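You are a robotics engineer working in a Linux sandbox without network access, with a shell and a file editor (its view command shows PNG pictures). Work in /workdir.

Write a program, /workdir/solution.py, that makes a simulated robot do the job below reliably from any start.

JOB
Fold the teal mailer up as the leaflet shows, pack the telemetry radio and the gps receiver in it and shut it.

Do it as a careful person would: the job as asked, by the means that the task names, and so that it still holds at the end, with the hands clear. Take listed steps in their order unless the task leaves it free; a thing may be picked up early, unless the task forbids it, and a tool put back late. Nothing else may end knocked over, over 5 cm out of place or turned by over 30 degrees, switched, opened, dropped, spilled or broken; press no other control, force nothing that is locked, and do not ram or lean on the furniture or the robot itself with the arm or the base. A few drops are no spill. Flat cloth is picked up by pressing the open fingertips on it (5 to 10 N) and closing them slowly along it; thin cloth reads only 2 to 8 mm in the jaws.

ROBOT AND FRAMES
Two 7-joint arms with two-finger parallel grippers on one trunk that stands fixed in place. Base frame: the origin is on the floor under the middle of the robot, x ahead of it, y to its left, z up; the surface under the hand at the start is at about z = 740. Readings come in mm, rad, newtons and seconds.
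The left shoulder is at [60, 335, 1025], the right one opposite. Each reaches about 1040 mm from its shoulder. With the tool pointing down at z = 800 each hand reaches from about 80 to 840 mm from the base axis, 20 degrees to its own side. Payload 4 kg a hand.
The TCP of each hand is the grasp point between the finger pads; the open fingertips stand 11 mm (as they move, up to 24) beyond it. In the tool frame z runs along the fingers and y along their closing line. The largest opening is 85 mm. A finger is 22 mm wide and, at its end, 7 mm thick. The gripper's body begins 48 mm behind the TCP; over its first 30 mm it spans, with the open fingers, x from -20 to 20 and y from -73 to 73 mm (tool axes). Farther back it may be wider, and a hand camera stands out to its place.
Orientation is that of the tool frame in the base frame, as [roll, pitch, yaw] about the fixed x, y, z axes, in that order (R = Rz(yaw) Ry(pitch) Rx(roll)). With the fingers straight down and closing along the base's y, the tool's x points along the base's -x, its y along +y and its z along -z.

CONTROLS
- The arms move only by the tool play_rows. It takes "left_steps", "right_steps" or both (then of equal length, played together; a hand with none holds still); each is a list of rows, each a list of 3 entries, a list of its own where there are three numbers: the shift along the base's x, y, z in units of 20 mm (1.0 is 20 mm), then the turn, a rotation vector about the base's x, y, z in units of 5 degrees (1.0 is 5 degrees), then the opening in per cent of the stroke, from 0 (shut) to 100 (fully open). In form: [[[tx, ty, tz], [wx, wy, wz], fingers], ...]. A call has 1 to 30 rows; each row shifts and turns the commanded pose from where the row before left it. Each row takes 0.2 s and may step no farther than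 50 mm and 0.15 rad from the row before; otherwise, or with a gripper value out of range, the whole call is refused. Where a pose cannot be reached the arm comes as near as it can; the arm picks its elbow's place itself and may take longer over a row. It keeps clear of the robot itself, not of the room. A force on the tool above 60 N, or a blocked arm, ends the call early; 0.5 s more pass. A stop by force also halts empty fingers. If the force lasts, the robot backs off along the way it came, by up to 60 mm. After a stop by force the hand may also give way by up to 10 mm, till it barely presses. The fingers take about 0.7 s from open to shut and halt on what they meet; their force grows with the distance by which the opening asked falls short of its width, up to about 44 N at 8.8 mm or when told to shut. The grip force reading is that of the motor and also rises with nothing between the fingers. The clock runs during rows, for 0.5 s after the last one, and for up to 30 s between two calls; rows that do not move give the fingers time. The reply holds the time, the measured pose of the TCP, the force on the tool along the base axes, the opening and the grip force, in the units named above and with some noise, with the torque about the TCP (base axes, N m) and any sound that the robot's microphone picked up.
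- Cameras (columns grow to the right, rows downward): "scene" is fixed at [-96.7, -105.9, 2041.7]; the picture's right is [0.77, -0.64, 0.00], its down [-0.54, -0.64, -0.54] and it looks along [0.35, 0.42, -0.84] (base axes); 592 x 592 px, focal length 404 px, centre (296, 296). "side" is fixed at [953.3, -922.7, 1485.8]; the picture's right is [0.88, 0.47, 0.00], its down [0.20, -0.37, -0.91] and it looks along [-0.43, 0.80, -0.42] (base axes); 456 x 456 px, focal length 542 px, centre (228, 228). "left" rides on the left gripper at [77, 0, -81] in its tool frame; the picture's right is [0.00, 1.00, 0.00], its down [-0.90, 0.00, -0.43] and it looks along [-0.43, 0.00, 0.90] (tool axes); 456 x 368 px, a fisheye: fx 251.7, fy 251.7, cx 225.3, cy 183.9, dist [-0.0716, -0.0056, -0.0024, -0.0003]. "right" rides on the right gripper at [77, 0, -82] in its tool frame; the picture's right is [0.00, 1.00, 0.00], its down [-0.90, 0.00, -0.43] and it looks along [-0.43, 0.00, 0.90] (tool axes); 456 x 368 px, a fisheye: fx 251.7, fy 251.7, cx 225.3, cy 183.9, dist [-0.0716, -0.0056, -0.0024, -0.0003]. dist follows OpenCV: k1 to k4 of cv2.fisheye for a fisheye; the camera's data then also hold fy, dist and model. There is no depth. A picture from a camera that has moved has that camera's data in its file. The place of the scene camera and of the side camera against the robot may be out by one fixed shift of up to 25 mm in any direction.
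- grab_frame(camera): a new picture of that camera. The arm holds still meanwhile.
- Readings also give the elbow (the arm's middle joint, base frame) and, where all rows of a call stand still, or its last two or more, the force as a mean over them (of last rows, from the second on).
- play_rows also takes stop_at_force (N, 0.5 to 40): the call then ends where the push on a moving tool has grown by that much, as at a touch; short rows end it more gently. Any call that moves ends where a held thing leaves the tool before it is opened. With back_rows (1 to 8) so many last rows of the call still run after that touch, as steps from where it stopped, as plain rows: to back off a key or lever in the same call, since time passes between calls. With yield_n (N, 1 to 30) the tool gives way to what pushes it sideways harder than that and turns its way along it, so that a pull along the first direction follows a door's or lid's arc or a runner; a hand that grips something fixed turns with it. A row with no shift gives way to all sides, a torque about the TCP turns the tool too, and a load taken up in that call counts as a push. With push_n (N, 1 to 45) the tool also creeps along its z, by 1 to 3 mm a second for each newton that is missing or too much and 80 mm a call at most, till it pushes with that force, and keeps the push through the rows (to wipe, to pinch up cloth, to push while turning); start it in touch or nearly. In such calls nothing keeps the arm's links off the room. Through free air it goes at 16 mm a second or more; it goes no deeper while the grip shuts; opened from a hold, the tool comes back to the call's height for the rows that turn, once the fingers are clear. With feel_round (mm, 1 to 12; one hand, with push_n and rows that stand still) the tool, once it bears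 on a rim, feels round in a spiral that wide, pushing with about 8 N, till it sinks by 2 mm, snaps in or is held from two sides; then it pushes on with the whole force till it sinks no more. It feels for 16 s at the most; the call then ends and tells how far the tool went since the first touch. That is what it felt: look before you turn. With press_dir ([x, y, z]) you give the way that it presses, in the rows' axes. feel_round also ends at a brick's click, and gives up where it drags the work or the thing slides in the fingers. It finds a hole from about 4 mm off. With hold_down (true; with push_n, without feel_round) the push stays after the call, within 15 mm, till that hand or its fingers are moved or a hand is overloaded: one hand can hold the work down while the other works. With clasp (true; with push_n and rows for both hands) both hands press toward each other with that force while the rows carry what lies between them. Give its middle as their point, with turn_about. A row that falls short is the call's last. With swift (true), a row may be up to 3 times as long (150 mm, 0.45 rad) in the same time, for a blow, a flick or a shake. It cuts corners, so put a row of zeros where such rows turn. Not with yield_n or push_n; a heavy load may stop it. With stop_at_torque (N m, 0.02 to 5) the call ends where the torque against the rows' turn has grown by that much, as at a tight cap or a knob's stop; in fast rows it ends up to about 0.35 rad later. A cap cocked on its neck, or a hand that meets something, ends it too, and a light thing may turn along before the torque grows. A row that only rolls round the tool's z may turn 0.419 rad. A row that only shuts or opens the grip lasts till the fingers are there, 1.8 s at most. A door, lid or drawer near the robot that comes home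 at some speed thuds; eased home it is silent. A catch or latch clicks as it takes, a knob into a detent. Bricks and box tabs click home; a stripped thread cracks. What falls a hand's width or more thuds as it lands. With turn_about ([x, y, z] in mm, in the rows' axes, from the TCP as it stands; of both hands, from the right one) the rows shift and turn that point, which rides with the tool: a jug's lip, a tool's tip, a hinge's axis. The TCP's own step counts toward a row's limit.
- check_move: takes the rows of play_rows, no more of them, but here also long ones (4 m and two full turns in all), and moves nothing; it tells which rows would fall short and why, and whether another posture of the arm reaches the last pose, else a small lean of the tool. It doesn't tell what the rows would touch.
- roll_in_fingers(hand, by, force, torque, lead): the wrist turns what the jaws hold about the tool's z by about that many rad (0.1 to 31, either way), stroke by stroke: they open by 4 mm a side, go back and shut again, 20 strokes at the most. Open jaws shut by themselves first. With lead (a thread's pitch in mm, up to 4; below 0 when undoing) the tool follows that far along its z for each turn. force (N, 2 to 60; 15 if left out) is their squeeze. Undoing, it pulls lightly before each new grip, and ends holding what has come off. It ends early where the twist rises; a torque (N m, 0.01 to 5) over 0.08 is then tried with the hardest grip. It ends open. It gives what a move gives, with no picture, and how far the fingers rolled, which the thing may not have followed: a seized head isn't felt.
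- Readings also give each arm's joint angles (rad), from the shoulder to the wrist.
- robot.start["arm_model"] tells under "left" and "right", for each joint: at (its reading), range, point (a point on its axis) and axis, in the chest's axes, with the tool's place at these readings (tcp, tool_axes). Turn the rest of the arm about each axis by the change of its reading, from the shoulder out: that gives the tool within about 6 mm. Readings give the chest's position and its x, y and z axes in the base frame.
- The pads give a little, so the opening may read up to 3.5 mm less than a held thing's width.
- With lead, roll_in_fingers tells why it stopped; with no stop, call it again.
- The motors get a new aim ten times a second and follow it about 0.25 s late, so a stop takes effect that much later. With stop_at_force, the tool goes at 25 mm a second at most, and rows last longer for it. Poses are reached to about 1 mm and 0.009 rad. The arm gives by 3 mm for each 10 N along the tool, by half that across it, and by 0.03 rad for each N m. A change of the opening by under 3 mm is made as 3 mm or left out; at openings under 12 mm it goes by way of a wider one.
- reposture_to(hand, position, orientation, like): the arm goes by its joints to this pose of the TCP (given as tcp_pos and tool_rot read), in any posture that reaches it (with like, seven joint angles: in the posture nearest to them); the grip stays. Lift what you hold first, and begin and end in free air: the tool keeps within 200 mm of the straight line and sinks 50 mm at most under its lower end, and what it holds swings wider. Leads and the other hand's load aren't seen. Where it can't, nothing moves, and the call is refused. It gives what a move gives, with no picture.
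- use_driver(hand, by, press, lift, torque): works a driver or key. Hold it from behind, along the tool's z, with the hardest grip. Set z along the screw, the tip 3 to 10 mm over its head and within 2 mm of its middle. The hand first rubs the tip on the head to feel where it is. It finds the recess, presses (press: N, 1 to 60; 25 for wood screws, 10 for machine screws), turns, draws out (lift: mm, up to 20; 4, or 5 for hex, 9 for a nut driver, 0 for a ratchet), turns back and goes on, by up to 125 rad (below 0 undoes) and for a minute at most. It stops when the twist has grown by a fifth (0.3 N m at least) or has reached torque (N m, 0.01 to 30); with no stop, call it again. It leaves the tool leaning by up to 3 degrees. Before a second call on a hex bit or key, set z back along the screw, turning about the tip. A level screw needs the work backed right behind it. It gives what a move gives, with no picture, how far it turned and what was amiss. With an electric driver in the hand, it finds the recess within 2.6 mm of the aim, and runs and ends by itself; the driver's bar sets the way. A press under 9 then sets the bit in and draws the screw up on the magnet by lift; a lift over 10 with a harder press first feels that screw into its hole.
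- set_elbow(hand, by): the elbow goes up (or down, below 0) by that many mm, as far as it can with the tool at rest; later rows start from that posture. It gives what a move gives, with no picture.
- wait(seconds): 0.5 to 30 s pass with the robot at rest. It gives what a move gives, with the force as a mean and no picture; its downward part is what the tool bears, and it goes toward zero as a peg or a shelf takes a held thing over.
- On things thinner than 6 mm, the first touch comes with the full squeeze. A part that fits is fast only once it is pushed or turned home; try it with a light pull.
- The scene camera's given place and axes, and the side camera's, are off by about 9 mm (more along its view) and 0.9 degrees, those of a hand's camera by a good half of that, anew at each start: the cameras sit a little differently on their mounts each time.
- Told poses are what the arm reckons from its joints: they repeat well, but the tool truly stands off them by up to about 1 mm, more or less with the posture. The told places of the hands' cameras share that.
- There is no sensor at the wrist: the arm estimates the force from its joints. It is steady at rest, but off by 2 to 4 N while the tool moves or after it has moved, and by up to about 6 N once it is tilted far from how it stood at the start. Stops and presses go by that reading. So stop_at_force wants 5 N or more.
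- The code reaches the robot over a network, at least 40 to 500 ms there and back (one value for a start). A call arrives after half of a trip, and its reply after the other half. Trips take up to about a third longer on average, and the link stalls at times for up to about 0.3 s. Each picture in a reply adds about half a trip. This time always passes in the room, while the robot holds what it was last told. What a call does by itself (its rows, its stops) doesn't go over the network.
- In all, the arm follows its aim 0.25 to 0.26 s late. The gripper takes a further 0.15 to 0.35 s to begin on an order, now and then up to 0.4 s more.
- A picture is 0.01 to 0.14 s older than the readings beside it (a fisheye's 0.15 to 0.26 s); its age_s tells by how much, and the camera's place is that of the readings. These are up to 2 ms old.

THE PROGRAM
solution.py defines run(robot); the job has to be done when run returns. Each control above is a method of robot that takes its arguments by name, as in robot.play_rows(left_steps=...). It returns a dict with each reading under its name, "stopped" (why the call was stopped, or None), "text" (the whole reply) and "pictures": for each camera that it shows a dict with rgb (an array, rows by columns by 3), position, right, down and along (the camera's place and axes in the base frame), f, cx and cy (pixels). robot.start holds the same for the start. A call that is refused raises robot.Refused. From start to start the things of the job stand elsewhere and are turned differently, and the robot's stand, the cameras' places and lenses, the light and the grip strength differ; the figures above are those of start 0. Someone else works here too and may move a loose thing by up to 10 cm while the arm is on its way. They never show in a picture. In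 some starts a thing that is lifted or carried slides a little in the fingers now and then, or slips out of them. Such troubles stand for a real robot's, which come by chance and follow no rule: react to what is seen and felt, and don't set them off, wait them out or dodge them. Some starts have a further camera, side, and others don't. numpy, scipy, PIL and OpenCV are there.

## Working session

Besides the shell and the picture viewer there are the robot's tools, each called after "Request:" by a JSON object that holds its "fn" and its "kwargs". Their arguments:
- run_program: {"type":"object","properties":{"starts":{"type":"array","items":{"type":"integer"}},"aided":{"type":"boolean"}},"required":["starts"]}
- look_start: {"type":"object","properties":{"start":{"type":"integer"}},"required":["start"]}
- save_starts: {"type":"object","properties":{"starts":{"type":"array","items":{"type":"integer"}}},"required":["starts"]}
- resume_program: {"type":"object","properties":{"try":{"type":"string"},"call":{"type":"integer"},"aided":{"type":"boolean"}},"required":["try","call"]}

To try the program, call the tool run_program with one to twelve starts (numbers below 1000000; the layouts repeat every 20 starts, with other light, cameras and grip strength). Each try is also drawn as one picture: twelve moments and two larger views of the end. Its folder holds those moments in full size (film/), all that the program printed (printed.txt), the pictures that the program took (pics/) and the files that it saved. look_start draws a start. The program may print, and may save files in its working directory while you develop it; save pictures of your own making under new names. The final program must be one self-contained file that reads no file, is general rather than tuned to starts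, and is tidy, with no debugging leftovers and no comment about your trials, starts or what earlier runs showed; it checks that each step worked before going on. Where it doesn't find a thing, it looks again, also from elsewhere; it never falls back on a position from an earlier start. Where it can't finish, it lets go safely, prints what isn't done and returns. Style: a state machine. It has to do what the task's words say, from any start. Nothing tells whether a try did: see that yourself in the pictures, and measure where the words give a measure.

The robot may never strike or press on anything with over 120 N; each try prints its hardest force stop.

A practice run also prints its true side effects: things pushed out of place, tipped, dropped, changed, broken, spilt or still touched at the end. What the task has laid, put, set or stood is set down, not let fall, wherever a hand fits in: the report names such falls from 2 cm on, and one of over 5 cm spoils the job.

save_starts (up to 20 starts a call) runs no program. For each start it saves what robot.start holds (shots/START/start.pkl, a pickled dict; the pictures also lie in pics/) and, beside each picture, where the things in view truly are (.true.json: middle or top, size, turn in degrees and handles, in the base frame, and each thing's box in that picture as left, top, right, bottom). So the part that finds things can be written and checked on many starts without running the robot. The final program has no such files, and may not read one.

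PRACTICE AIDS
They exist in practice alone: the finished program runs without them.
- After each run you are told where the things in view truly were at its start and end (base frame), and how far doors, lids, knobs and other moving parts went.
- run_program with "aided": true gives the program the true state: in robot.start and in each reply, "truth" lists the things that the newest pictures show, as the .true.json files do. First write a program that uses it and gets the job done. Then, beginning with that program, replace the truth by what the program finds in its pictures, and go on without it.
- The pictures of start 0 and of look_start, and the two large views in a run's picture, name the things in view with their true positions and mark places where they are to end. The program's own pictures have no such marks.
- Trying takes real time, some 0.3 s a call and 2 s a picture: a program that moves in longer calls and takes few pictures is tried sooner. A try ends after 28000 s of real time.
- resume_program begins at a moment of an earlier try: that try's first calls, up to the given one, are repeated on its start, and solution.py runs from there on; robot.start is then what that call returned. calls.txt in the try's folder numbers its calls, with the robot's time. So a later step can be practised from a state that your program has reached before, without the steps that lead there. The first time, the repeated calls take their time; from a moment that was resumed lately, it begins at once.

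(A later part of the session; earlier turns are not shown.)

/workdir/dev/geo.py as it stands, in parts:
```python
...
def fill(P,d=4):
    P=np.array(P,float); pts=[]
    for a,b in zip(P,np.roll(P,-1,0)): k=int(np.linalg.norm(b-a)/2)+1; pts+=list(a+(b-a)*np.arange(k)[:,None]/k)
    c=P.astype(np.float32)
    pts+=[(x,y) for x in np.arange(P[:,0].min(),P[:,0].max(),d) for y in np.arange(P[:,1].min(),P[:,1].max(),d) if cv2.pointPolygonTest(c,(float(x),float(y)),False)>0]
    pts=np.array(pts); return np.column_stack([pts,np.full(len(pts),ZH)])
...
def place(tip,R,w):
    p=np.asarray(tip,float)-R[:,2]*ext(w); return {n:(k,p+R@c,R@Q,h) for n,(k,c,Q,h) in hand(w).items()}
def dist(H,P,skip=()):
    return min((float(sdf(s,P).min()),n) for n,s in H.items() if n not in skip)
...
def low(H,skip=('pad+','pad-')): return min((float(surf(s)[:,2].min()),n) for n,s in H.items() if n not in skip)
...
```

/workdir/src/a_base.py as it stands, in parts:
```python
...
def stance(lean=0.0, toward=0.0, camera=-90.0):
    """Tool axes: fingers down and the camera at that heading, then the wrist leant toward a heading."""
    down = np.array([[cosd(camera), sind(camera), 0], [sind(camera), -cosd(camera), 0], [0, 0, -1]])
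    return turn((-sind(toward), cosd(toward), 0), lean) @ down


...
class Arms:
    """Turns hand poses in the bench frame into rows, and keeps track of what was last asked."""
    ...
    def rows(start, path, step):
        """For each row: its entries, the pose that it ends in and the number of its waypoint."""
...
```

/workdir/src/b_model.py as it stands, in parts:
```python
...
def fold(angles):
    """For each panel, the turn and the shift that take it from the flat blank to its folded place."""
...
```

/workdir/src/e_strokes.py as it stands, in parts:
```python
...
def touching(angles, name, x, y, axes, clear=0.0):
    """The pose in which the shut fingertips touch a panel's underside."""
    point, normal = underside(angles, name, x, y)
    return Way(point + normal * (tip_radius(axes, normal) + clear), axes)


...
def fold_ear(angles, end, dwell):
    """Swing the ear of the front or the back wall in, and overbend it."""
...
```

```bash
cd /workdir && cat > summ2 <<'E'
#!/bin/bash
# brief: the sequence of states with repeats, troubles and the final line
for d in /workdir/runs/$1*; do echo "== $(basename $d): $(grep -E '^#' $d/log.txt | cut -d' ' -f3- | sed 's/ *(.*//; s/ *$//' | sort | uniq -c | awk '$1>1{printf "%s;",$0}' | tr -s ' ')"; grep -B1 TROUBLE $d/log.txt | grep -v '^--' | cut -c1-130; grep -A12 Traceback $d/log.txt; tail -1 $d/log.txt; done
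E
chmod +x summ2; ./summ2 040; echo; ./lf 040_start6 'fold ears right' final 120 | head -16
```

```text
== 040_start0:  2 pack telemetry radio; 3 slide;
#279 595s pack telemetry radio 
  TROUBLE Trouble('the telemetry radio is not between the fingers')
final 817s B=91 F=89 LBE=89 LFE=89 LI=91 LID=91 LO=89 LT=87 LW=100 RBE=89 RFE=89 RI=87 RO=89 RT=92 RW=103 T=88
== 040_start1:  3 slide;
final 787s B=91 F=89 LBE=89 LFE=89 LI=91 LID=91 LO=89 LT=88 LW=100 RBE=89 RFE=89 RI=87 RO=89 RT=91 RW=103 T=88
== 040_start3:  2 bend front; 2 fold first wing; 2 park telemetry radio; 2 roll wall left; 2 roll wall right; 4 slide;
    #139 r(51,11,4) F(0,-1,4) w9.9 l(-34,-21,33) F(0,-3,4) w0.0  stopped in row 4 (right hand): the force on the tool passed its l
  TROUBLE Trouble('stopped in row 4 (right hand): the force on the tool passed its limit at 60 N (the readings are from after the 
    #325 r(79,24,31) F(2,-2,4) w44.4 l(-84,-5,29) F(-2,-2,2) w9.6  stopped in row 4 (right hand): the force on the tool passed its
  TROUBLE Trouble('stopped in row 4 (right hand): the force on the tool passed its limit at 64 N (the readings are from after the 
    #382 r(32,-30,18) F(-1,-3,1) w0.0  stopped in row 1 (right hand): touch
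  TROUBLE Trouble('something lies under the fingertips')
final 1126s B=91 F=89 LBE=89 LFE=89 LI=92 LID=90 LO=89 LT=87 LW=102 RBE=89 RFE=89 RI=88 RO=89 RT=91 RW=103 T=89
== 040_start6:  5 bend inner right; 10 slide;
final 844s B=88 F=91 LBE=89 LFE=89 LI=91 LID=0 LO=89 LT=87 LW=0 RBE=91 RFE=95 RI=12 RO=0 RT=0 RW=-7 T=19
== 040_start7:  4 bend front; 2 pack gps receiver; 2 park telemetry radio; 7 slide;
    #379 r(253,-3,24) F(0,1,2) w40.6  stopped in row 9 (right hand): the held thing left the tool
  TROUBLE Trouble('the gps receiver has slipped out of the fingers')
final 1121s B=91 F=89 LBE=89 LFE=89 LI=90 LID=91 LO=89 LT=88 LW=100 RBE=89 RFE=89 RI=88 RO=89 RT=90 RW=103 T=88
== 040_start8:  4 slide;
final 1006s B=91 F=89 LBE=89 LFE=89 LI=91 LID=91 LO=89 LT=88 LW=101 RBE=89 RFE=89 RI=88 RO=89 RT=90 RW=103 T=88

#272 618s fold ears right 
  look pose(-0.2,501.8,-3.3) err(0.9,0.7,-0.1) RFE=96/95? RBE=92/95 cpu0.7
#293 670s roll wall right 
  look pose(1.1,502.2,-3.5) err(1.0,1.3,-0.1) RO=5/0? RT=-4/-1 RI=10/18 cpu0.6
#313 721s bend inner right 
  look pose(43.7,510.5,-13.4) err(0.9,1.1,-0.0) RI=4/13 cpu0.4
#327 749s slide (0,495,0)
  look pose(-1.4,493.4,0.7) err(0.9,1.7,-0.4)  cpu0.3
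#336 767s bend inner right 
  look pose(37.7,502.0,-2.8) err(0.8,1.1,-0.0) RI=5/12 cpu0.4
#350 795s bend inner right 
  look pose(82.5,512.0,-13.7) err(1.4,1.1,0.0) RI=2/12 cpu0.4
#364 823s slide (0,495,0)
  look pose(-8.3,492.6,1.2) err(0.8,1.4,-0.3) RI=2/12 cpu0.3
#374 844s bend inner right 
final 844s B=88 F=91 LBE=89 LFE=89 LI=91 LID=0 LO=89 LT=87 LW=0 RBE=91 RFE=95 RI=12 RO=0 RT=0 RW=-7 T=19
```

```bash
cd /workdir && ./lf 040_start0 'pack tel' 'pack gps' 170; ./lf 040_start7 'pack gps' 'fold first' 190; ./lf 040_start3 'bend front' 'bend inner r' 150;  ./lf 040_start3 'roll wall right' 'wing and' 170
```

```text
#279 595s pack telemetry radio 
  TROUBLE Trouble('the telemetry radio is not between the fingers')
  look pose(33.7,492.4,-7.5) err(0.5,1.4,0.2)  cpu0.3
#290 612s pack telemetry radio 
  picked cam306 lean12 w32.0 tel(-183,621,126) err(0,2,0) z8 t0 gps(340,415,0) err(2,1,0) z8 t0
  look pose(33.6,492.3,-7.5) err(0.3,1.3,0.3)  cpu0.3
  packed tel(12,487,118) in(-20,-8,126) err(-1,1,1) z11 t0 gps(340,415,0) err(2,1,0) z8 t0
#305 636s pack gps receiver 
#372 877s pack gps receiver 
  picked cam-135 lean19 w50.6 gps(414,496,0) err(2,1,0) z8 t0 tel(-31,525,-59) in(-31,11,-52) err(0,-1,3) z11 t0
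    #379 r(253,-3,24) F(0,1,2) w40.6  stopped in row 9 (right hand): the held thing left the tool
  TROUBLE Trouble('the gps receiver has slipped out of the fingers')
  look pose(-2.2,509.4,-7.1) err(0.1,-0.6,0.0)  cpu0.3
#384 899s survey 
  survey pose(-1.9,510.1,-7.3) err(0.4,0.1,-0.2)  tel(-31,525,-59) in(-31,11,-52) err(0,-1,3) z11 t0 gps(295,461,0) err(0,-1,0) z8 t0 lid 1 (20,370,0) wall (0,495,0)
#395 920s pack gps receiver 
  picked cam-120 lean19 w51.8 tel(-31,525,-59) in(-31,11,-52) err(0,-1,3) z11 t0 gps(295,462,0) err(0,0,0) z8 t0
  look pose(-2.4,509.8,-7.1) err(-0.2,-0.2,0.0)  cpu0.3
  packed tel(-31,525,-59) in(-30,11,-52) err(0,-1,3) z11 t0 gps(26,520,0) in(27,14,7) err(0,-1,0) z11 t0
#408 944s fold first wing 
#102 222s bend front 
  look pose(0.2,503.4,-2.5) err(-0.8,-0.2,0.2) F=-2/2? LID=8/2 cpu1.2
#116 255s bend front 
  look pose(-0.6,508.5,-4.1) err(-0.7,0.2,0.1) F=11/13? LID=8/2 cpu1.2
#130 290s raise front 
    #139 r(51,11,4) F(0,-1,4) w9.9 l(-34,-21,33) F(0,-3,4) w0.0  stopped in row 4 (right hand): the force on the tool passed its limit at 60 N (the re
  TROUBLE Trouble('stopped in row 4 (right hand): the force on the tool passed its limit at 60 N (the readings are from after the stop); the commanded
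  look pose(3.8,545.1,-13.0) err(-0.4,0.3,0.1) F=81/80? LID=8/2 cpu1.2
#147 332s park telemetry radio 
  picked cam-18 lean0 w32.1 tel(-245,639,-19) err(-3,0,-1) z8 t0 gps(327,515,0) err(-1,0,0) z8 t0
  look pose(3.4,545.0,-13.1) err(-0.8,0.2,0.1) LID=7/2 cpu1.1
  parked tel(-260,670,-77) err(-1,2,0) z8 t0 gps(327,515,0) err(-1,0,0) z8 t0
#160 355s slide (0,495,0)
  look pose(-2.3,500.1,-2.1) err(-1.3,0.1,0.2) LID=7/2 cpu1.1
#170 378s bend inner right 
#311 732s roll wall right 
    #325 r(79,24,31) F(2,-2,4) w44.4 l(-84,-5,29) F(-2,-2,2) w9.6  stopped in row 4 (right hand): the force on the tool passed its limit at 64 N (the readings are from af
  TROUBLE Trouble('stopped in row 4 (right hand): the force on the tool passed its limit at 64 N (the readings are from after the stop); the commanded pose is now the mea
  look pose(-1.6,504.3,-2.9) err(-1.0,1.0,-0.0) RO=100/74 RT=0/3 RI=17/105 RW=0/69 cpu0.5
#332 802s roll wall right 
    #339 r(82,0,25) F(-1,-2,0) w20.1 l(-84,-4,32) F(1,0,2) w9.6  stopped in row 11 (right hand): the held thing left the tool
    #346 r(84,25,14) F(3,-6,29) w15.9  heard: click, click
  look pose(0.1,505.1,-3.2) err(-0.8,0.5,-0.2) RW=0/71 cpu0.3
#353 860s pack telemetry radio 
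  picked cam-76 lean12 w32.1 tel(-261,668,-77) err(-1,1,0) z8 t0 gps(327,515,0) err(-1,0,0) z8 t0
  look pose(0.1,505.2,-2.9) err(-0.8,0.6,0.1) RW=0/71 cpu0.3
  packed tel(-29,519,-56) in(-30,12,-53) err(0,1,3) z11 t0 gps(327,515,0) err(-1,0,0) z8 t0
#366 888s pack gps receiver 
  picked cam-135 lean19 w50.4 tel(-29,519,-56) in(-30,12,-53) err(0,1,3) z11 t0 gps(328,515,0) err(1,-1,0) z8 t0
  look pose(-2.3,510.7,0.3) err(-0.6,1.1,-0.0) RW=0/72 cpu0.3
  packed tel(-29,519,-56) in(-26,8,-56) err(2,-4,0) z11 t0 gps(27,517,0) in(29,6,0) err(0,1,0) z11 t0
#379 915s fold first wing 
    #382 r(32,-30,18) F(-1,-3,1) w0.0  stopped in row 1 (right hand): touch
  TROUBLE Trouble('something lies under the fingertips')
  look pose(-2.5,510.0,0.5) err(-0.7,0.4,0.2) RW=0/72 LW=-2/0 cpu0.5
#390 940s fold first wing 
  look pose(-2.8,510.7,0.3) err(-0.8,0.3,-0.0) RW=0/72 LW=103/102 cpu0.5
#409 990s fold wing and tuck 
```

```bash
cd /workdir && ./lf 040_start3 'bend inner r' 'roll wall right' 150; ./lf 040_start6 'bend inner r' 'fold ears right' 130 | head -14; grep -E "parked|survey" runs/040_start0/log.txt | cut -c1-150; ./dv "resume=[('040_start6',293),('040_start3',311)],verbose=('roll_wall',),split={'roll_wall':2},stop=('bend_inner','pack','roll_wall','check','fold_ears')"
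```

```text
#170 378s bend inner right 
  look pose(-2.8,501.0,-2.3) err(-1.4,0.4,0.1) LID=7/2 RI=18/17 cpu1.4
#184 410s bend inner left 
  look pose(-2.7,501.2,-2.4) err(-0.7,-0.2,0.1) LID=7/2 LI=19/20 cpu1.2
#198 442s fold ears left 
  look pose(-2.3,501.5,-2.5) err(-0.3,-0.3,0.3) F=70/69? B=62/66 LID=8/2 LFE=96/93 LBE=98/94 cpu2.0
#222 503s right walls left 
  look pose(-2.7,502.2,-2.8) err(-0.7,0.2,0.0) F=81/80? B=83/84 LID=4/3 cpu1.3
#242 553s roll wall left 
  look pose(-3.3,503.5,-2.9) err(-0.6,0.2,0.2) LO=51/51 LT=48/39 LI=88/69 cpu1.4
#265 613s roll wall left 
    #275 r(55,-8,4) F(2,-1,3) w0.0 l(-82,1,26) F(0,0,0) w15.6  stopped in row 11 (left hand): the held thing left the tool
    #284 l(-83,25,15) F(-4,-6,38) w16.5  heard: click, click
  look pose(-3.4,503.9,-2.7) err(-0.3,0.2,0.2)  cpu0.3
#290 676s fold ears right 
  look pose(-2.2,503.9,-2.7) err(-1.0,0.0,0.1) RFE=95/97? RBE=92/97 RW=0/12 cpu0.7
#311 732s roll wall right 
#167 376s bend inner right 
  look pose(-3.1,508.3,-3.4) err(0.7,0.5,0.1) RI=19/19 cpu1.3
#181 407s bend inner left 
  look pose(-3.4,508.9,-3.4) err(0.6,0.7,0.1) LI=21/20 cpu1.3
#195 436s fold ears left 
  look pose(-1.4,513.7,-7.0) err(0.6,0.5,0.1) F=68/68? B=67/68 LFE=102/100 LBE=96/93 cpu2.0
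#219 493s slide (0,495,0)
  look pose(-0.8,500.6,-2.3) err(1.2,0.4,0.1)  cpu1.2
#229 514s right walls left 
  look pose(-1.2,502.0,-3.0) err(1.4,0.6,0.1) F=84/83? B=82/83 LID=3/1 cpu1.3
#249 561s roll wall left 
    #265 l(-84,25,15) F(-3,-4,25) w15.6  heard: click, click
  look pose(-1.1,502.3,-3.3) err(1.4,0.3,0.0)  cpu0.3
#272 618s fold ears right 
  survey pose(46.3,433.3,48.1) err(-0.1,0.3,-0.1)  tel(-251,468,-103) err(0,0,2) z8 t0 gps(259,362,0) err(-1,0,0) z8 t0 lid 1 (0,330,-6) wall (30,475,
  parked tel(-260,595,132) err(0,0,0) z8 t0 gps(259,362,0) err(-1,0,0) z8 t0
  parked tel(-260,595,132) err(0,0,0) z8 t0 gps(340,415,0) err(2,1,0) z8 t0
```

Request:
{"fn": "resume_program", "kwargs": {"try": "040_start6", "call": 293, "aided": true}}

```text
start 6: the program ran to its end; ended at 736 s after 35 calls; force stops 0; side effects: none; picture: runs/041_start6/film.png
truly, at the start (base frame, mm): teal mailer middle [538.0, -125.0, 741.0], turned 57.0 degrees; telemetry radio middle [594.0, 179.0, 748.0], turned -71.0 degrees; teal mailer inside top [534.0, -122.0, 743.0], turned 57.0 degrees; gps receiver middle [558.0, -343.0, 748.0], turned -180.0 degrees; teal mailer left front ear middle [548.0, -260.0, 741.0], turned to -0.0 degrees (shut 90.0, open 0.0); teal mailer left inner wall middle [439.0, -278.0, 741.0], turned to 0.0 degrees (shut 90.0, open 0.0); teal mailer left wall top middle [456.0, -251.0, 741.0], turned to 0.0 degrees (shut 90.0, open 0.0); teal mailer left outer wall middle [474.0, -224.0, 741.0], turned to -0.0 degrees (shut 90.0, open 0.0); teal mailer front wall middle [608.0, -170.0, 741.0], turned to 0.0 degrees (shut 90.0, open 0.0); teal mailer left back ear middle [410.0, -171.0, 741.0], turned to 0.0 degrees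 (shut 90.0, open 0.0); teal mailer back wall middle [467.0, -79.0, 741.0], turned to -0.0 degrees (shut 90.0, open 0.0); teal mailer left lid wing middle [345.0, -117.0, 741.0], turned to 0.0 degrees (shut 90.0, open 0.0); teal mailer right front ear middle [666.0, -78.0, 741.0], turned to -0.0 degrees (shut 90.0, open 0.0); teal mailer right outer wall middle [602.0, -25.0, 741.0], turned to -0.0 degrees (shut 90.0, open 0.0); teal mailer lid middle [399.0, -35.0, 741.0], turned to -0.0 degrees (shut 90.0, open 0.0); teal mailer right back ear middle [528.0, 11.0, 741.0], turned to 0.0 degrees (shut 90.0, open 0.0)
truly, at the end (base frame, mm): teal mailer middle [500.0, 0.0, 741.0], turned -93.0 degrees; telemetry radio middle [634.0, 228.0, 748.0], turned -109.0 degrees; teal mailer inside top [504.0, -1.0, 743.0], turned -93.0 degrees; gps receiver middle [558.0, -343.0, 748.0], turned -180.0 degrees; teal mailer right lid wing middle [552.0, -102.0, 853.0], turned to -7.3 degrees (shut 90.0, open 0.0); teal mailer left lid wing middle [559.0, 95.0, 853.0], turned to 0.2 degrees (shut 90.0, open 0.0); teal mailer tuck flap middle [545.0, -3.0, 930.0], turned to 19.5 degrees (shut 90.0, open 0.0); teal mailer right wall top middle [495.0, -85.0, 800.0], turned to 90.5 degrees (shut 90.0, open 0.0); teal mailer left wall top middle [504.0, 85.0, 801.0], turned to 87.9 degrees (shut 90.0, open 0.0); teal mailer right outer wall middle [495.0, -89.0, 771.0], turned to 89.5 degrees (shut 90.0, open 0.0); teal mailer lid middle [554.0, -3.0, 853.0], turned to 1.0 degrees (shut 90.0, open 0.0); teal mailer left outer wall middle [504.0, 88.0, 771.0], turned to 89.5 degrees (shut 90.0, open 0.0); teal mailer right back ear middle [526.0, -87.0, 770.0], turned to 89.5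 degrees (shut 90.0, open 0.0); teal mailer left back ear middle [535.0, 83.0, 770.0], turned to 89.5 degrees (shut 90.0, open 0.0); teal mailer right inner wall middle [495.0, -82.0, 771.0], turned to 88.8 degrees (shut 90.0, open 0.0); teal mailer left inner wall middle [504.0, 81.0, 772.0], turned to 91.4 degrees (shut 90.0, open 0.0)
truly, parts that move: teal mailer left front ear turns from 90 (shut) to 0 (open) degrees: -0 at the start, -17.4 to 172 on the way, 89.5 at the end; teal mailer left inner wall turns from 90 (shut) to 0 (open) degrees: 0 at the start, 0 to 130.5 on the way, 91.4 at the end; teal mailer left wall top turns from 90 (shut) to 0 (open) degrees: 0 at the start, 0 to 91.9 on the way, 87.9 at the end; teal mailer left outer wall turns from 90 (shut) to 0 (open) degrees: -0 at the start, -0.1 to 91.4 on the way, 89.5 at the end; teal mailer front wall turns from 90 (shut) to 0 (open) degrees: 0 at the start, 0 to 142.6 on the way, 89.4 at the end; teal mailer left back ear turns from 90 (shut) to 0 (open) degrees: 0 at the start, -17.2 to 162.4 on the way, 89.5 at the end; teal mailer back wall turns from 90 (shut) to 0 (open) degrees: -0 at the start, -0 to 144 on the way, 89.1 at the end; teal mailer left lid wing turns from 90 (shut) to 0 (open) degrees: 0 at the start, 0 to 0.2 on the way, 0.2 at the end
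The mailer is folded, packed and shut.
```

Request:
{"fn": "resume_program", "kwargs": {"try": "040_start3", "call": 311, "aided": true}}

```text
start 3: the program ran to its end; ended at 800 s after 36 calls; force stops 1, the hardest at 60 N; side effects: none; picture: runs/042_start3/film.png
truly, at the start (base frame, mm): teal mailer middle [414.0, -33.0, 741.0], turned -112.0 degrees; telemetry radio middle [481.0, 231.0, 748.0], turned -25.0 degrees; teal mailer inside top [418.0, -34.0, 743.0], turned -112.0 degrees; gps receiver middle [515.0, -328.0, 748.0], turned -179.0 degrees; teal mailer right lid wing middle [532.0, -186.0, 741.0], turned to 0.0 degrees (shut 90.0, open 0.0); teal mailer right back ear middle [450.0, -164.0, 741.0], turned to 0.0 degrees (shut 90.0, open 0.0); teal mailer right inner wall middle [346.0, -203.0, 741.0], turned to 0.0 degrees (shut 90.0, open 0.0); teal mailer right wall top middle [358.0, -173.0, 741.0], turned to 0.0 degrees (shut 90.0, open 0.0); teal mailer right outer wall middle [370.0, -142.0, 741.0], turned to -0.0 degrees (shut 90.0, open 0.0); teal mailer left inner wall middle [482.0, 137.0, 741.0], turned to 0.0 degrees (shut 90.0, open 0.0); teal mailer left wall top middle [470.0, 107.0, 741.0], turned to 0.0 degrees (shut 90.0, open 0.0); teal mailer lid middle [568.0, -94.0, 741.0], turned to -0.0 degrees (shut 90.0, open 0.0); teal mailer left outer wall middle [458.0, 77.0, 741.0], turned to -0.0 degrees (shut 90.0, open 0.0); teal mailer left front ear middle [378.0, 99.0, 741.0], turned to -0.0 degrees (shut 90.0, open 0.0); teal mailer tuck flap middle [640.0, -123.0, 741.0], turned to -0.0 degrees (shut 90.0, open 0.0); teal mailer back wall middle [492.0, -64.0, 741.0], turned to -0.0 degrees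 (shut 90.0, open 0.0)
truly, at the end (base frame, mm): teal mailer middle [485.0, 17.0, 741.0], turned -91.0 degrees; telemetry radio middle [650.0, 255.0, 748.0], turned -167.0 degrees; teal mailer inside top [489.0, 17.0, 743.0], turned -91.0 degrees; gps receiver middle [515.0, -328.0, 748.0], turned -179.0 degrees; teal mailer left lid wing middle [549.0, 115.0, 853.0], turned to 0.1 degrees (shut 90.0, open 0.0); teal mailer right lid wing middle [532.0, -76.0, 855.0], turned to 47.3 degrees (shut 90.0, open 0.0); teal mailer tuck flap middle [551.0, 16.0, 929.0], turned to 19.9 degrees (shut 90.0, open 0.0); teal mailer right inner wall middle [484.0, -111.0, 811.0], turned to 19.9 degrees (shut 90.0, open 0.0); teal mailer left wall top middle [486.0, 102.0, 801.0], turned to 88.1 degrees (shut 90.0, open 0.0); teal mailer right wall top middle [483.0, -119.0, 780.0], turned to 51.4 degrees (shut 90.0, open 0.0); teal mailer lid middle [548.0, 16.0, 852.0], turned to -7.1 degrees (shut 90.0, open 0.0); teal mailer left back ear middle [517.0, 101.0, 770.0], turned to 89.5 degrees (shut 90.0, open 0.0); teal mailer left outer wall middle [486.0, 105.0, 771.0], turned to 89.5 degrees (shut 90.0, open 0.0); teal mailer left inner wall middle [486.0, 98.0, 772.0], turned to 91.2 degrees (shut 90.0, open 0.0); teal mailer left front ear middle [455.0, 102.0, 770.0], turned to 89.5 degrees (shut 90.0, open 0.0); teal mailer right outer wall middle [484.0, -96.0, 759.0], turned to 36.3 degrees (shut 90.0, open 0.0)
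truly, parts that move: teal mailer right lid wing turns from 90 (shut) to 0 (open) degrees: 0 at the start, -20.7 to 84.7 on the way, 47.3 at the end; teal mailer right back ear turns from 90 (shut) to 0 (open) degrees: 0 at the start, -17.5 to 166.3 on the way, 97.2 at the end; teal mailer right inner wall turns from 90 (shut) to 0 (open) degrees: 0 at the start, 0 to 46.8 on the way, 19.9 at the end; teal mailer right wall top turns from 90 (shut) to 0 (open) degrees: 0 at the start, -6.2 to 90.7 on the way, 51.4 at the end; teal mailer right outer wall turns from 90 (shut) to 0 (open) degrees: -0 at the start, -0 to 71.1 on the way, 36.3 at the end; teal mailer left inner wall turns from 90 (shut) to 0 (open) degrees: 0 at the start, 0 to 128.9 on the way, 91.2 at the end; teal mailer left wall top turns from 90 (shut) to 0 (open) degrees: 0 at the start, 0 to 91.6 on the way, 88.1 at the end; teal mailer lid turns from 90 (shut) to 0 (open) degrees: -0 at the start, -7.1 to 13.4 on the way, -7.1 at the end
The mailer is folded, packed and shut.
```

```bash
cd /workdir && ./ll 2 110 | sed -n 2,20p; ./ll 1 150 | sed -n 2,26p
```

```text
    #294 l(-85,-16,100) F(-2,1,-2) w29.9 LFE=89 LI=90 LT=89 LO=89 F=89 LBE=89 B=88 RFE=95 RBE=95 RW=-7 T=19 RI
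    #295 l(-83,-5,32) F(0,0,0) w9.6  |2,-1,0
    #296 l(-83,-4,32) F(0,-1,4) w9.6  |2,-1,0
    #297 r(230,-1,129) F(0,3,1) w0.0  |2,-1,0
    #298 r(222,0,7) F(1,2,1) w0.0  |2,-1,0
    #299 r(209,2,13) F(9,0,2) w0.0 RI=25 |-4,0,0
    #300 r(194,0,40) F(2,0,-1) w0.0 RO=3 RT=9 RI=40 |-2,-1,0
    #301 r(168,0,73) F(3,3,-1) w0.0 RO=21 RT=12 RI=44 |0,-1,0
    #302 r(130,0,90) F(2,1,0) w20.0 RO=49 |1,0,1
    #303 r(132,0,80) F(0,0,2) w72.3 RO=68 RT=9 RI=40 |1,-1,0
    #304 r(95,0,66) F(2,0,1) w72.3 RO=85 RT=6 RI=34 |1,-1,0
    #305 r(73,0,60) F(3,2,0) w68.9 RO=90 RT=12 RI=45 |1,-1,0
    #306 r(69,0,52) F(-1,1,2) w54.3 RI=73 |1,-1,0
    #307 r(71,1,40) F(1,0,1) w42.1 RI=106 |1,-1,0
    #308 r(78,0,31) F(1,2,4) w25.5 RBE=92 RI=136 |1,-1,0
    #309 r(81,0,28) F(-2,-1,8) w20.0 RFE=90 RBE=90 RT=21 |1,-1,0
    #310 r(86,1,25) F(2,0,8) w9.6 RT=53 RI=124 |1,-1,0
    #311 r(86,1,24) F(2,0,7) w9.1 RT=57 RI=121 |1,-1,0
    #312 r(86,1,24) F(2,0,7) w9.1  |1,-1,0
    #312 l(-84,-14,102) F(0,-1,2) w30.3 RW=12 RBE=97 RI=17 RT=2 LI=89 LT=90 LO=89 LFE=89 T=20 B=90 LBE=89 F=89 RFE=97 |1,0,0
    #313 l(-85,-5,31) F(1,-1,1) w9.6  |1,0,0
    #314 l(-85,-5,31) F(1,0,4) w9.6  |2,0,0
    #315 r(231,0,128) F(0,-2,0) w0.0  |2,0,0
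    #316 r(221,-1,8) F(2,-2,0) w0.0  |2,0,0
    #317 r(208,1,14) F(8,-3,3) w0.0 RI=24 |-4,1,0
    #318 r(192,0,41) F(3,0,0) w0.0 RI=37 RT=12 RO=5 |-2,1,0
    #319 r(167,-1,73) F(2,-1,-1) w0.0 RI=40 RT=15 RO=22 |-1,1,0
    #320 r(131,0,90) F(5,0,0) w20.7 RW=15 RI=46 RO=40 |-2,1,0
    #321 r(133,0,82) F(5,0,2) w75.3  |-1,1,0
    #322 r(94,0,66) F(4,-1,0) w73.2 RI=22 RT=4 RO=51 |-1,1,0
    #323 r(79,2,68) F(19,-4,17) w69.3 RI=11 RT=-6 RO=68 |-6,2,0
    #324 r(73,2,55) F(13,1,8) w55.5 RW=49 RI=25 RT=-1 |-9,2,0
    #325 r(75,2,46) F(11,-2,12) w44.1 RW=71 RI=36 |-9,2,0
    #326 r(80,2,43) F(9,-2,23) w39.6 RW=80 RT=3 RO=70 |-9,2,0
    #327 r(85,2,41) F(10,-4,32) w39.3 RW=84 RT=10 RO=68 |-9,2,0
    #328 r(93,9,39) F(16,12,29) w39.6 RI=39 RT=24 RO=60 |-9,1,0
    #329 r(94,9,39) F(16,12,29) w39.6  |-9,1,0
    #330 r(93,9,39) F(16,11,29) w39.6  |-9,1,0
    #331 r(93,8,39) F(16,11,28) w39.6  |-9,0,0
    #332 r(100,35,43) F(29,14,23) w48.9 RW=66 RBE=100 RT=60 RO=36 |-15,-2,1
    #333 r(105,39,22) F(28,16,31) w50.7 RW=47 RI=43 RT=81 RO=18 |-16,-2,2
    #334 r(104,39,22) F(28,16,30) w50.7  |-16,-2,2
    #335 r(104,39,22) F(27,16,30) w51.3 RBE=102 |-16,-2,2
    #336 r(104,39,22) F(27,16,30) w51.6  |-16,-2,2
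```

```bash
cd /workdir && cat > dev/clr.py <<'E'
import sys; sys.path.insert(0,'/workdir/dev')
from vt import *
from f_job import *
import geo
def dense(ways,n=4):
    out=[]; 
    for _,w,_ in Arms.rows(ways[0],ways[1:],n): out.append(w)
    return out
def pts(A,names,d=3):
    F=fold(A); return {n:geo.fill(PANELS[n].outline,d)@F[n][0].T+F[n][1] for n in names}
def worst(ways,A,names,skip=()):
    P=pts(A,names); out={}
    for w in ways:
        H=geo.place(*w)
        for n,p in P.items():
            d,part=geo.dist(H,p,skip)
            if n not in out or d-1.35<out[n][0]: out[n]=(round(d-1.35,1),part,np.round(w.tip).astype(int).tolist())
        z,part=geo.low(H)
        if 'table' not in out or z<out['table'][0]: out['table']=(round(z,1),part,np.round(w.tip).astype(int).tolist())
    return out
E
cat > v/t4.py <<'E'
from clr import *
for B in(89.5,78):
  for RW in(0,-7):
    A={'back':B,'front':89,('wing',1):RW,('inner',1):19,'lid':0}
    M=fold_ear(A,'back',1); print(B,RW)
    for k,ways in enumerate([M[0].ways+M[1].ways,M[2].ways[:4],M[2].ways[3:],M[3].ways[-1:]+M[4].ways]):
        print('  ',k,worst(dense(ways),A,[('wing',1),('inner',1)]))
E
PYTHONPATH=dev python3 v/t4.py; ./dv "resume=[('040_start3',242)],verbose=('roll_wall',),stop=('bend_inner','pack','roll_wall','check','fold_ears')"
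```

```text
Traceback (most recent call last):
  File "/workdir/v/t4.py", line 1, in <module>
    from clr import *
  File "/workdir/dev/clr.py", line 2, in <module>
    from vt import *
  File "/workdir/dev/vt.py", line 2, in <module>
    from c_sight import *
  File "/workdir/src/c_sight.py", line 1, in <module>
    from b_model import *
  File "/workdir/src/b_model.py", line 1, in <module>
    from a_base import *
  File "/workdir/src/a_base.py", line 11, in <module>
    import cv2
ModuleNotFoundError: No module named 'cv2'
```

Request:
{"fn": "resume_program", "kwargs": {"try": "040_start3", "call": 242, "aided": true}}

```text
start 3: the program ran to its end; ended at 612 s after 23 calls; force stops 1, the hardest at 60 N; side effects: none; picture: runs/043_start3/film.png
truly, at the start (base frame, mm): teal mailer middle [414.0, -33.0, 741.0], turned -112.0 degrees; telemetry radio middle [481.0, 231.0, 748.0], turned -25.0 degrees; teal mailer inside top [418.0, -34.0, 743.0], turned -112.0 degrees; gps receiver middle [515.0, -328.0, 748.0], turned -179.0 degrees; teal mailer right lid wing middle [532.0, -186.0, 741.0], turned to 0.0 degrees (shut 90.0, open 0.0); teal mailer right back ear middle [450.0, -164.0, 741.0], turned to 0.0 degrees (shut 90.0, open 0.0); teal mailer right inner wall middle [346.0, -203.0, 741.0], turned to 0.0 degrees (shut 90.0, open 0.0); teal mailer right wall top middle [358.0, -173.0, 741.0], turned to 0.0 degrees (shut 90.0, open 0.0); teal mailer right outer wall middle [370.0, -142.0, 741.0], turned to -0.0 degrees (shut 90.0, open 0.0); teal mailer left inner wall middle [482.0, 137.0, 741.0], turned to 0.0 degrees (shut 90.0, open 0.0); teal mailer left wall top middle [470.0, 107.0, 741.0], turned to 0.0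 degrees (shut 90.0, open 0.0); teal mailer lid middle [568.0, -94.0, 741.0], turned to -0.0 degrees (shut 90.0, open 0.0); teal mailer left outer wall middle [458.0, 77.0, 741.0], turned to -0.0 degrees (shut 90.0, open 0.0); teal mailer left front ear middle [378.0, 99.0, 741.0], turned to -0.0 degrees (shut 90.0, open 0.0); teal mailer tuck flap middle [640.0, -123.0, 741.0], turned to -0.0 degrees (shut 90.0, open 0.0); teal mailer back wall middle [492.0, -64.0, 741.0], turned to -0.0 degrees (shut 90.0, open 0.0)
truly, at the end (base frame, mm): teal mailer middle [503.0, 2.0, 741.0], turned -93.0 degrees; telemetry radio middle [650.0, 255.0, 748.0], turned -167.0 degrees; teal mailer inside top [507.0, 2.0, 743.0], turned -93.0 degrees; gps receiver middle [515.0, -328.0, 748.0], turned -179.0 degrees; teal mailer left lid wing middle [572.0, 97.0, 853.0], turned to 0.2 degrees (shut 90.0, open 0.0); teal mailer right lid wing middle [564.0, -100.0, 853.0], turned to -8.1 degrees (shut 90.0, open 0.0); teal mailer left wall top middle [510.0, 127.0, 791.0], turned to 39.2 degrees (shut 90.0, open 0.0); teal mailer left inner wall middle [508.0, 100.0, 804.0], turned to 69.5 degrees (shut 90.0, open 0.0); teal mailer tuck flap middle [562.0, -1.0, 929.0], turned to 20.6 degrees (shut 90.0, open 0.0); teal mailer right inner wall middle [493.0, -179.0, 752.0], turned to 17.9 degrees (shut 90.0, open 0.0); teal mailer right back ear middle [556.0, -109.0, 769.0], turned to -4.8 degrees (shut 90.0, open 0.0); teal mailer left outer wall middle [509.0, 109.0, 765.0], turned to 51.7 degrees (shut 90.0, open 0.0); teal mailer left back ear middle [541.0, 85.0, 772.0], turned to 89.4 degrees (shut 90.0, open 0.0); teal mailer lid middle [567.0, -1.0, 853.0], turned to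 3.0 degrees (shut 90.0, open 0.0); teal mailer left front ear middle [472.0, 90.0, 773.0], turned to 87.4 degrees (shut 90.0, open 0.0); teal mailer right wall top middle [495.0, -148.0, 742.0], turned to 2.6 degrees (shut 90.0, open 0.0)
truly, parts that move: teal mailer right lid wing turns from 90 (shut) to 0 (open) degrees: 0 at the start, -20.7 to 0.1 on the way, -8.1 at the end; teal mailer right back ear turns from 90 (shut) to 0 (open) degrees: 0 at the start, -17.5 to 0.1 on the way, -4.8 at the end; teal mailer right inner wall turns from 90 (shut) to 0 (open) degrees: 0 at the start, 0 to 43.7 on the way, 17.9 at the end; teal mailer right wall top turns from 90 (shut) to 0 (open) degrees: 0 at the start, 0 to 17 on the way, 2.6 at the end; teal mailer right outer wall turns from 90 (shut) to 0 (open) degrees: -0 at the start, -0 to 2.5 on the way, 0 at the end; teal mailer left inner wall turns from 90 (shut) to 0 (open) degrees: 0 at the start, 0 to 129.6 on the way, 69.5 at the end; teal mailer left wall top turns from 90 (shut) to 0 (open) degrees: 0 at the start, 0 to 68.8 on the way, 39.2 at the end; teal mailer lid turns from 90 (shut) to 0 (open) degrees: -0 at the start, -0 to 13.4 on the way, 3 at the end
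The mailer is folded, packed and shut.
```

```bash
cd /workdir && ./ll 1 130
```

```text
resumed 242 ('roll_wall', -1)
    #243 r(54,-8,66) F(2,-2,0) w0.0 RW=-8 RBE=-4 RI=17 RT=2 LI=20 LID=3 LFE=93 T=20 B=84 LBE=94 F=80 |1,0,0
    #248 l(-231,0,128) F(-1,0,2) w0.0  |0,0,0
    #249 l(-222,1,8) F(0,-1,2) w0.0  |0,0,0
    #250 l(-167,1,72) F(-2,0,2) w0.0 LI=39 LT=9 LO=27 |1,1,0
    #251 l(-72,0,60) F(-4,0,3) w68.1 LI=43 LT=11 LO=91 LBE=97 |1,1,0
    #252 l(-80,0,28) F(1,-2,9) w20.1 LI=129 LT=29 LFE=89 LBE=90 |1,1,0
    #253 l(-86,1,24) F(-1,1,3) w9.3 LI=121 LT=58 |1,1,0
    #254 l(-84,0,22) F(0,0,-1) w16.5 LI=118 LT=53 |1,1,0
    #255 l(-84,25,31) F(1,-2,0) w16.5 LI=121 LT=48 |0,1,0
    #256 l(-83,25,17) F(-2,-7,29) w16.5 LI=106 LT=66 |0,1,0
    #257 l(-86,25,17) F(-5,-7,30) w9.9 LI=112 |0,1,0
    #258 l(-84,24,17) F(-4,-8,28) w16.5 LI=109 LT=68 |0,1,0
    #259 l(-84,24,16) F(-6,-10,39) w16.5  |0,1,0
    #260  |0,1,0
    #261 l(-84,5,96) F(0,0,2) w30.3 LI=69 LT=39 LO=51 LFE=87 |0,1,0
  look pose(-3.3,503.1,-2.8) err(-1.2,-0.1,0.3) LO=51/51 LT=55/39 LI=88/69 cpu1.5
#265 611s roll wall left 
final 611s B=83 F=80 LBE=89 LFE=87 LI=69 LID=3 LO=51 LT=39 LW=0 RBE=-4 RFE=-1 RI=17 RO=0 RT=2 RW=-8 T=20
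```

```bash
cd /workdir && sed -i '1s/.*/import sys; sys.path.insert(0,"dev"); from clr import */' v/t4.py && python3 v/t4.py
```

```text
89.5 0
   0 {('wing', 1): (21.6, 'out+', [117, 77, 19]), ('inner', 1): (24.9, 'out-', [117, 77, 19]), 'table': (17.5, 'back-', [117, 77, 19])}
   1 {('wing', 1): (3.2, 'out+', [118, 44, 19]), ('inner', 1): (13.7, 'out-', [119, 58, 19]), 'table': (17.9, 'back-', [118, 64, 19])}
   2 {('wing', 1): (17.4, 'in-', [56, 37, 19]), ('inner', 1): (23.2, 'out-', [109, 31, 19]), 'table': (19.2, 'back-', [56, 37, 19])}
   3 {('wing', 1): (15.8, 'out+', [114, 32, 22]), ('inner', 1): (25.8, 'out-', [114, 32, 22]), 'table': (22.8, 'back-', [114, 32, 22])}
89.5 -7
   0 {('wing', 1): (16.7, 'out+', [117, 77, 19]), ('inner', 1): (24.9, 'out-', [117, 77, 19]), 'table': (17.5, 'back-', [117, 77, 19])}
   1 {('wing', 1): (5.1, 'out+', [118, 47, 19]), ('inner', 1): (13.7, 'out-', [119, 58, 19]), 'table': (17.9, 'back-', [118, 64, 19])}
   2 {('wing', 1): (17.4, 'in-', [56, 37, 19]), ('inner', 1): (23.2, 'out-', [109, 31, 19]), 'table': (19.2, 'back-', [56, 37, 19])}
   3 {('wing', 1): (20.7, 'out+', [114, 32, 22]), ('inner', 1): (25.8, 'out-', [114, 32, 22]), 'table': (22.8, 'back-', [114, 32, 22])}
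78 0
   0 {('wing', 1): (9.9, 'out+', [117, 80, 14]), ('inner', 1): (26.0, 'out-', [117, 80, 14]), 'table': (12.5, 'back-', [117, 80, 14])}
   1 {('wing', 1): (7.9, 'out+', [120, 57, 19]), ('inner', 1): (13.2, 'out-', [119, 63, 18]), 'table': (15.4, 'back-', [118, 68, 17])}
   2 {('wing', 1): (23.3, 'in-', [56, 42, 22]), ('inner', 1): (27.4, 'out-', [109, 35, 24]), 'table': (22.0, 'back-', [56, 42, 22])}
   3 {('wing', 1): (28.0, 'out+', [114, 36, 26]), ('inner', 1): (29.6, 'out-', [114, 36, 26]), 'table': (26.7, 'back-', [114, 36, 26])}
78 -7
   0 {('wing', 1): (9.6, 'out+', [117, 80, 14]), ('inner', 1): (26.0, 'out-', [117, 80, 14]), 'table': (12.5, 'back-', [117, 80, 14])}
   1 {('wing', 1): (8.5, 'out+', [119, 63, 18]), ('inner', 1): (13.2, 'out-', [119, 63, 18]), 'table': (15.4, 'back-', [118, 68, 17])}
   2 {('wing', 1): (23.3, 'in-', [56, 42, 22]), ('inner', 1): (27.4, 'out-', [109, 35, 24]), 'table': (22.0, 'back-', [56, 42, 22])}
   3 {('wing', 1): (31.9, 'out+', [114, 36, 26]), ('inner', 1): (29.6, 'out-', [114, 36, 26]), 'table': (26.7, 'back-', [114, 36, 26])}
```

```bash
cd /workdir && cat > v/t4.py <<'E'
import sys; sys.path.insert(0,"dev"); from clr import *
name=('back ear',1)
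for lean,r,y in((lambda a:max(38,48-a/8),117,72),(lambda a:np.interp(a,(0,50,100),(52,52,38)),117,72),(lambda a:np.interp(a,(0,50,100),(51,51,38)),120,73),(lambda a:np.interp(a,(0,40,100),(53,53,38)),120,75)):
  print()
  for B,RW in((89.5,0),(89.5,-7),(76,0),(97,0)):
    A={'back':B,'front':89,('wing',1):RW,('inner',1):23,'lid':0}
    A0={**A,'back':min(B,89.5)}
    face=lambda a,c=0: touching({**A0,name:a},name,r,y,stance(lean(a),10-a/3),c)
    s=face(0,10)
    w=worst(dense([s.by(120,-40,110),s.by(60,10,50),s]+[face(a) for a in range(0,121,20)],5),A,[('wing',1),('inner',1),('outer',1)])
    print(B,RW,{k[0]:v[:2] for k,v in w.items()})
E
python3 v/t4.py
```

```text
89.5 0 {'wing': (3.2, 'out+'), 'inner': (10.0, 'out-'), 'outer': (10.1, 'pad-'), 't': (17.5, 'back-')}
89.5 -7 {'wing': (5.2, 'out+'), 'inner': (10.0, 'out-'), 'outer': (10.1, 'pad-'), 't': (17.5, 'back-')}
76 0 {'wing': (8.3, 'out+'), 'inner': (9.5, 'out-'), 'outer': (9.7, 'pad-'), 't': (11.6, 'back-')}
97 0 {'wing': (-2.6, 'out+'), 'inner': (10.0, 'out-'), 'outer': (10.1, 'pad-'), 't': (17.5, 'back-')}

89.5 0 {'wing': (15.7, 'out+'), 'inner': (-0.6, 'out-'), 'outer': (9.9, 'pad-'), 't': (16.6, 'back-')}
89.5 -7 {'wing': (16.7, 'out+'), 'inner': (-0.6, 'out-'), 'outer': (9.9, 'pad-'), 't': (16.6, 'back-')}
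76 0 {'wing': (15.2, 'out+'), 'inner': (0.1, 'out-'), 'outer': (9.4, 'pad-'), 't': (10.6, 'back-')}
97 0 {'wing': (8.4, 'out+'), 'inner': (-0.6, 'out-'), 'outer': (9.9, 'pad-'), 't': (16.6, 'back-')}

89.5 0 {'wing': (16.9, 'out+'), 'inner': (2.0, 'out-'), 'outer': (11.1, 'pad-'), 't': (17.8, 'back-')}
89.5 -7 {'wing': (17.7, 'out+'), 'inner': (2.0, 'out-'), 'outer': (11.1, 'pad-'), 't': (17.8, 'back-')}
76 0 {'wing': (16.4, 'out+'), 'inner': (2.5, 'out-'), 'outer': (10.5, 'pad-'), 't': (11.8, 'back-')}
97 0 {'wing': (9.4, 'out+'), 'inner': (2.0, 'out-'), 'outer': (11.1, 'pad-'), 't': (17.8, 'back-')}

89.5 0 {'wing': (18.1, 'out+'), 'inner': (1.0, 'out-'), 'outer': (13.0, 'pad-'), 't': (19.3, 'back-')}
89.5 -7 {'wing': (20.4, 'out+'), 'inner': (1.0, 'out-'), 'outer': (13.0, 'pad-'), 't': (19.3, 'back-')}
76 0 {'wing': (19.1, 'out+'), 'inner': (1.7, 'out-'), 'outer': (12.4, 'pad-'), 't': (13.3, 'back-')}
97 0 {'wing': (9.2, 'out+'), 'inner': (1.0, 'out-'), 'outer': (13.0, 'pad-'), 't': (19.3, 'back-')}
```

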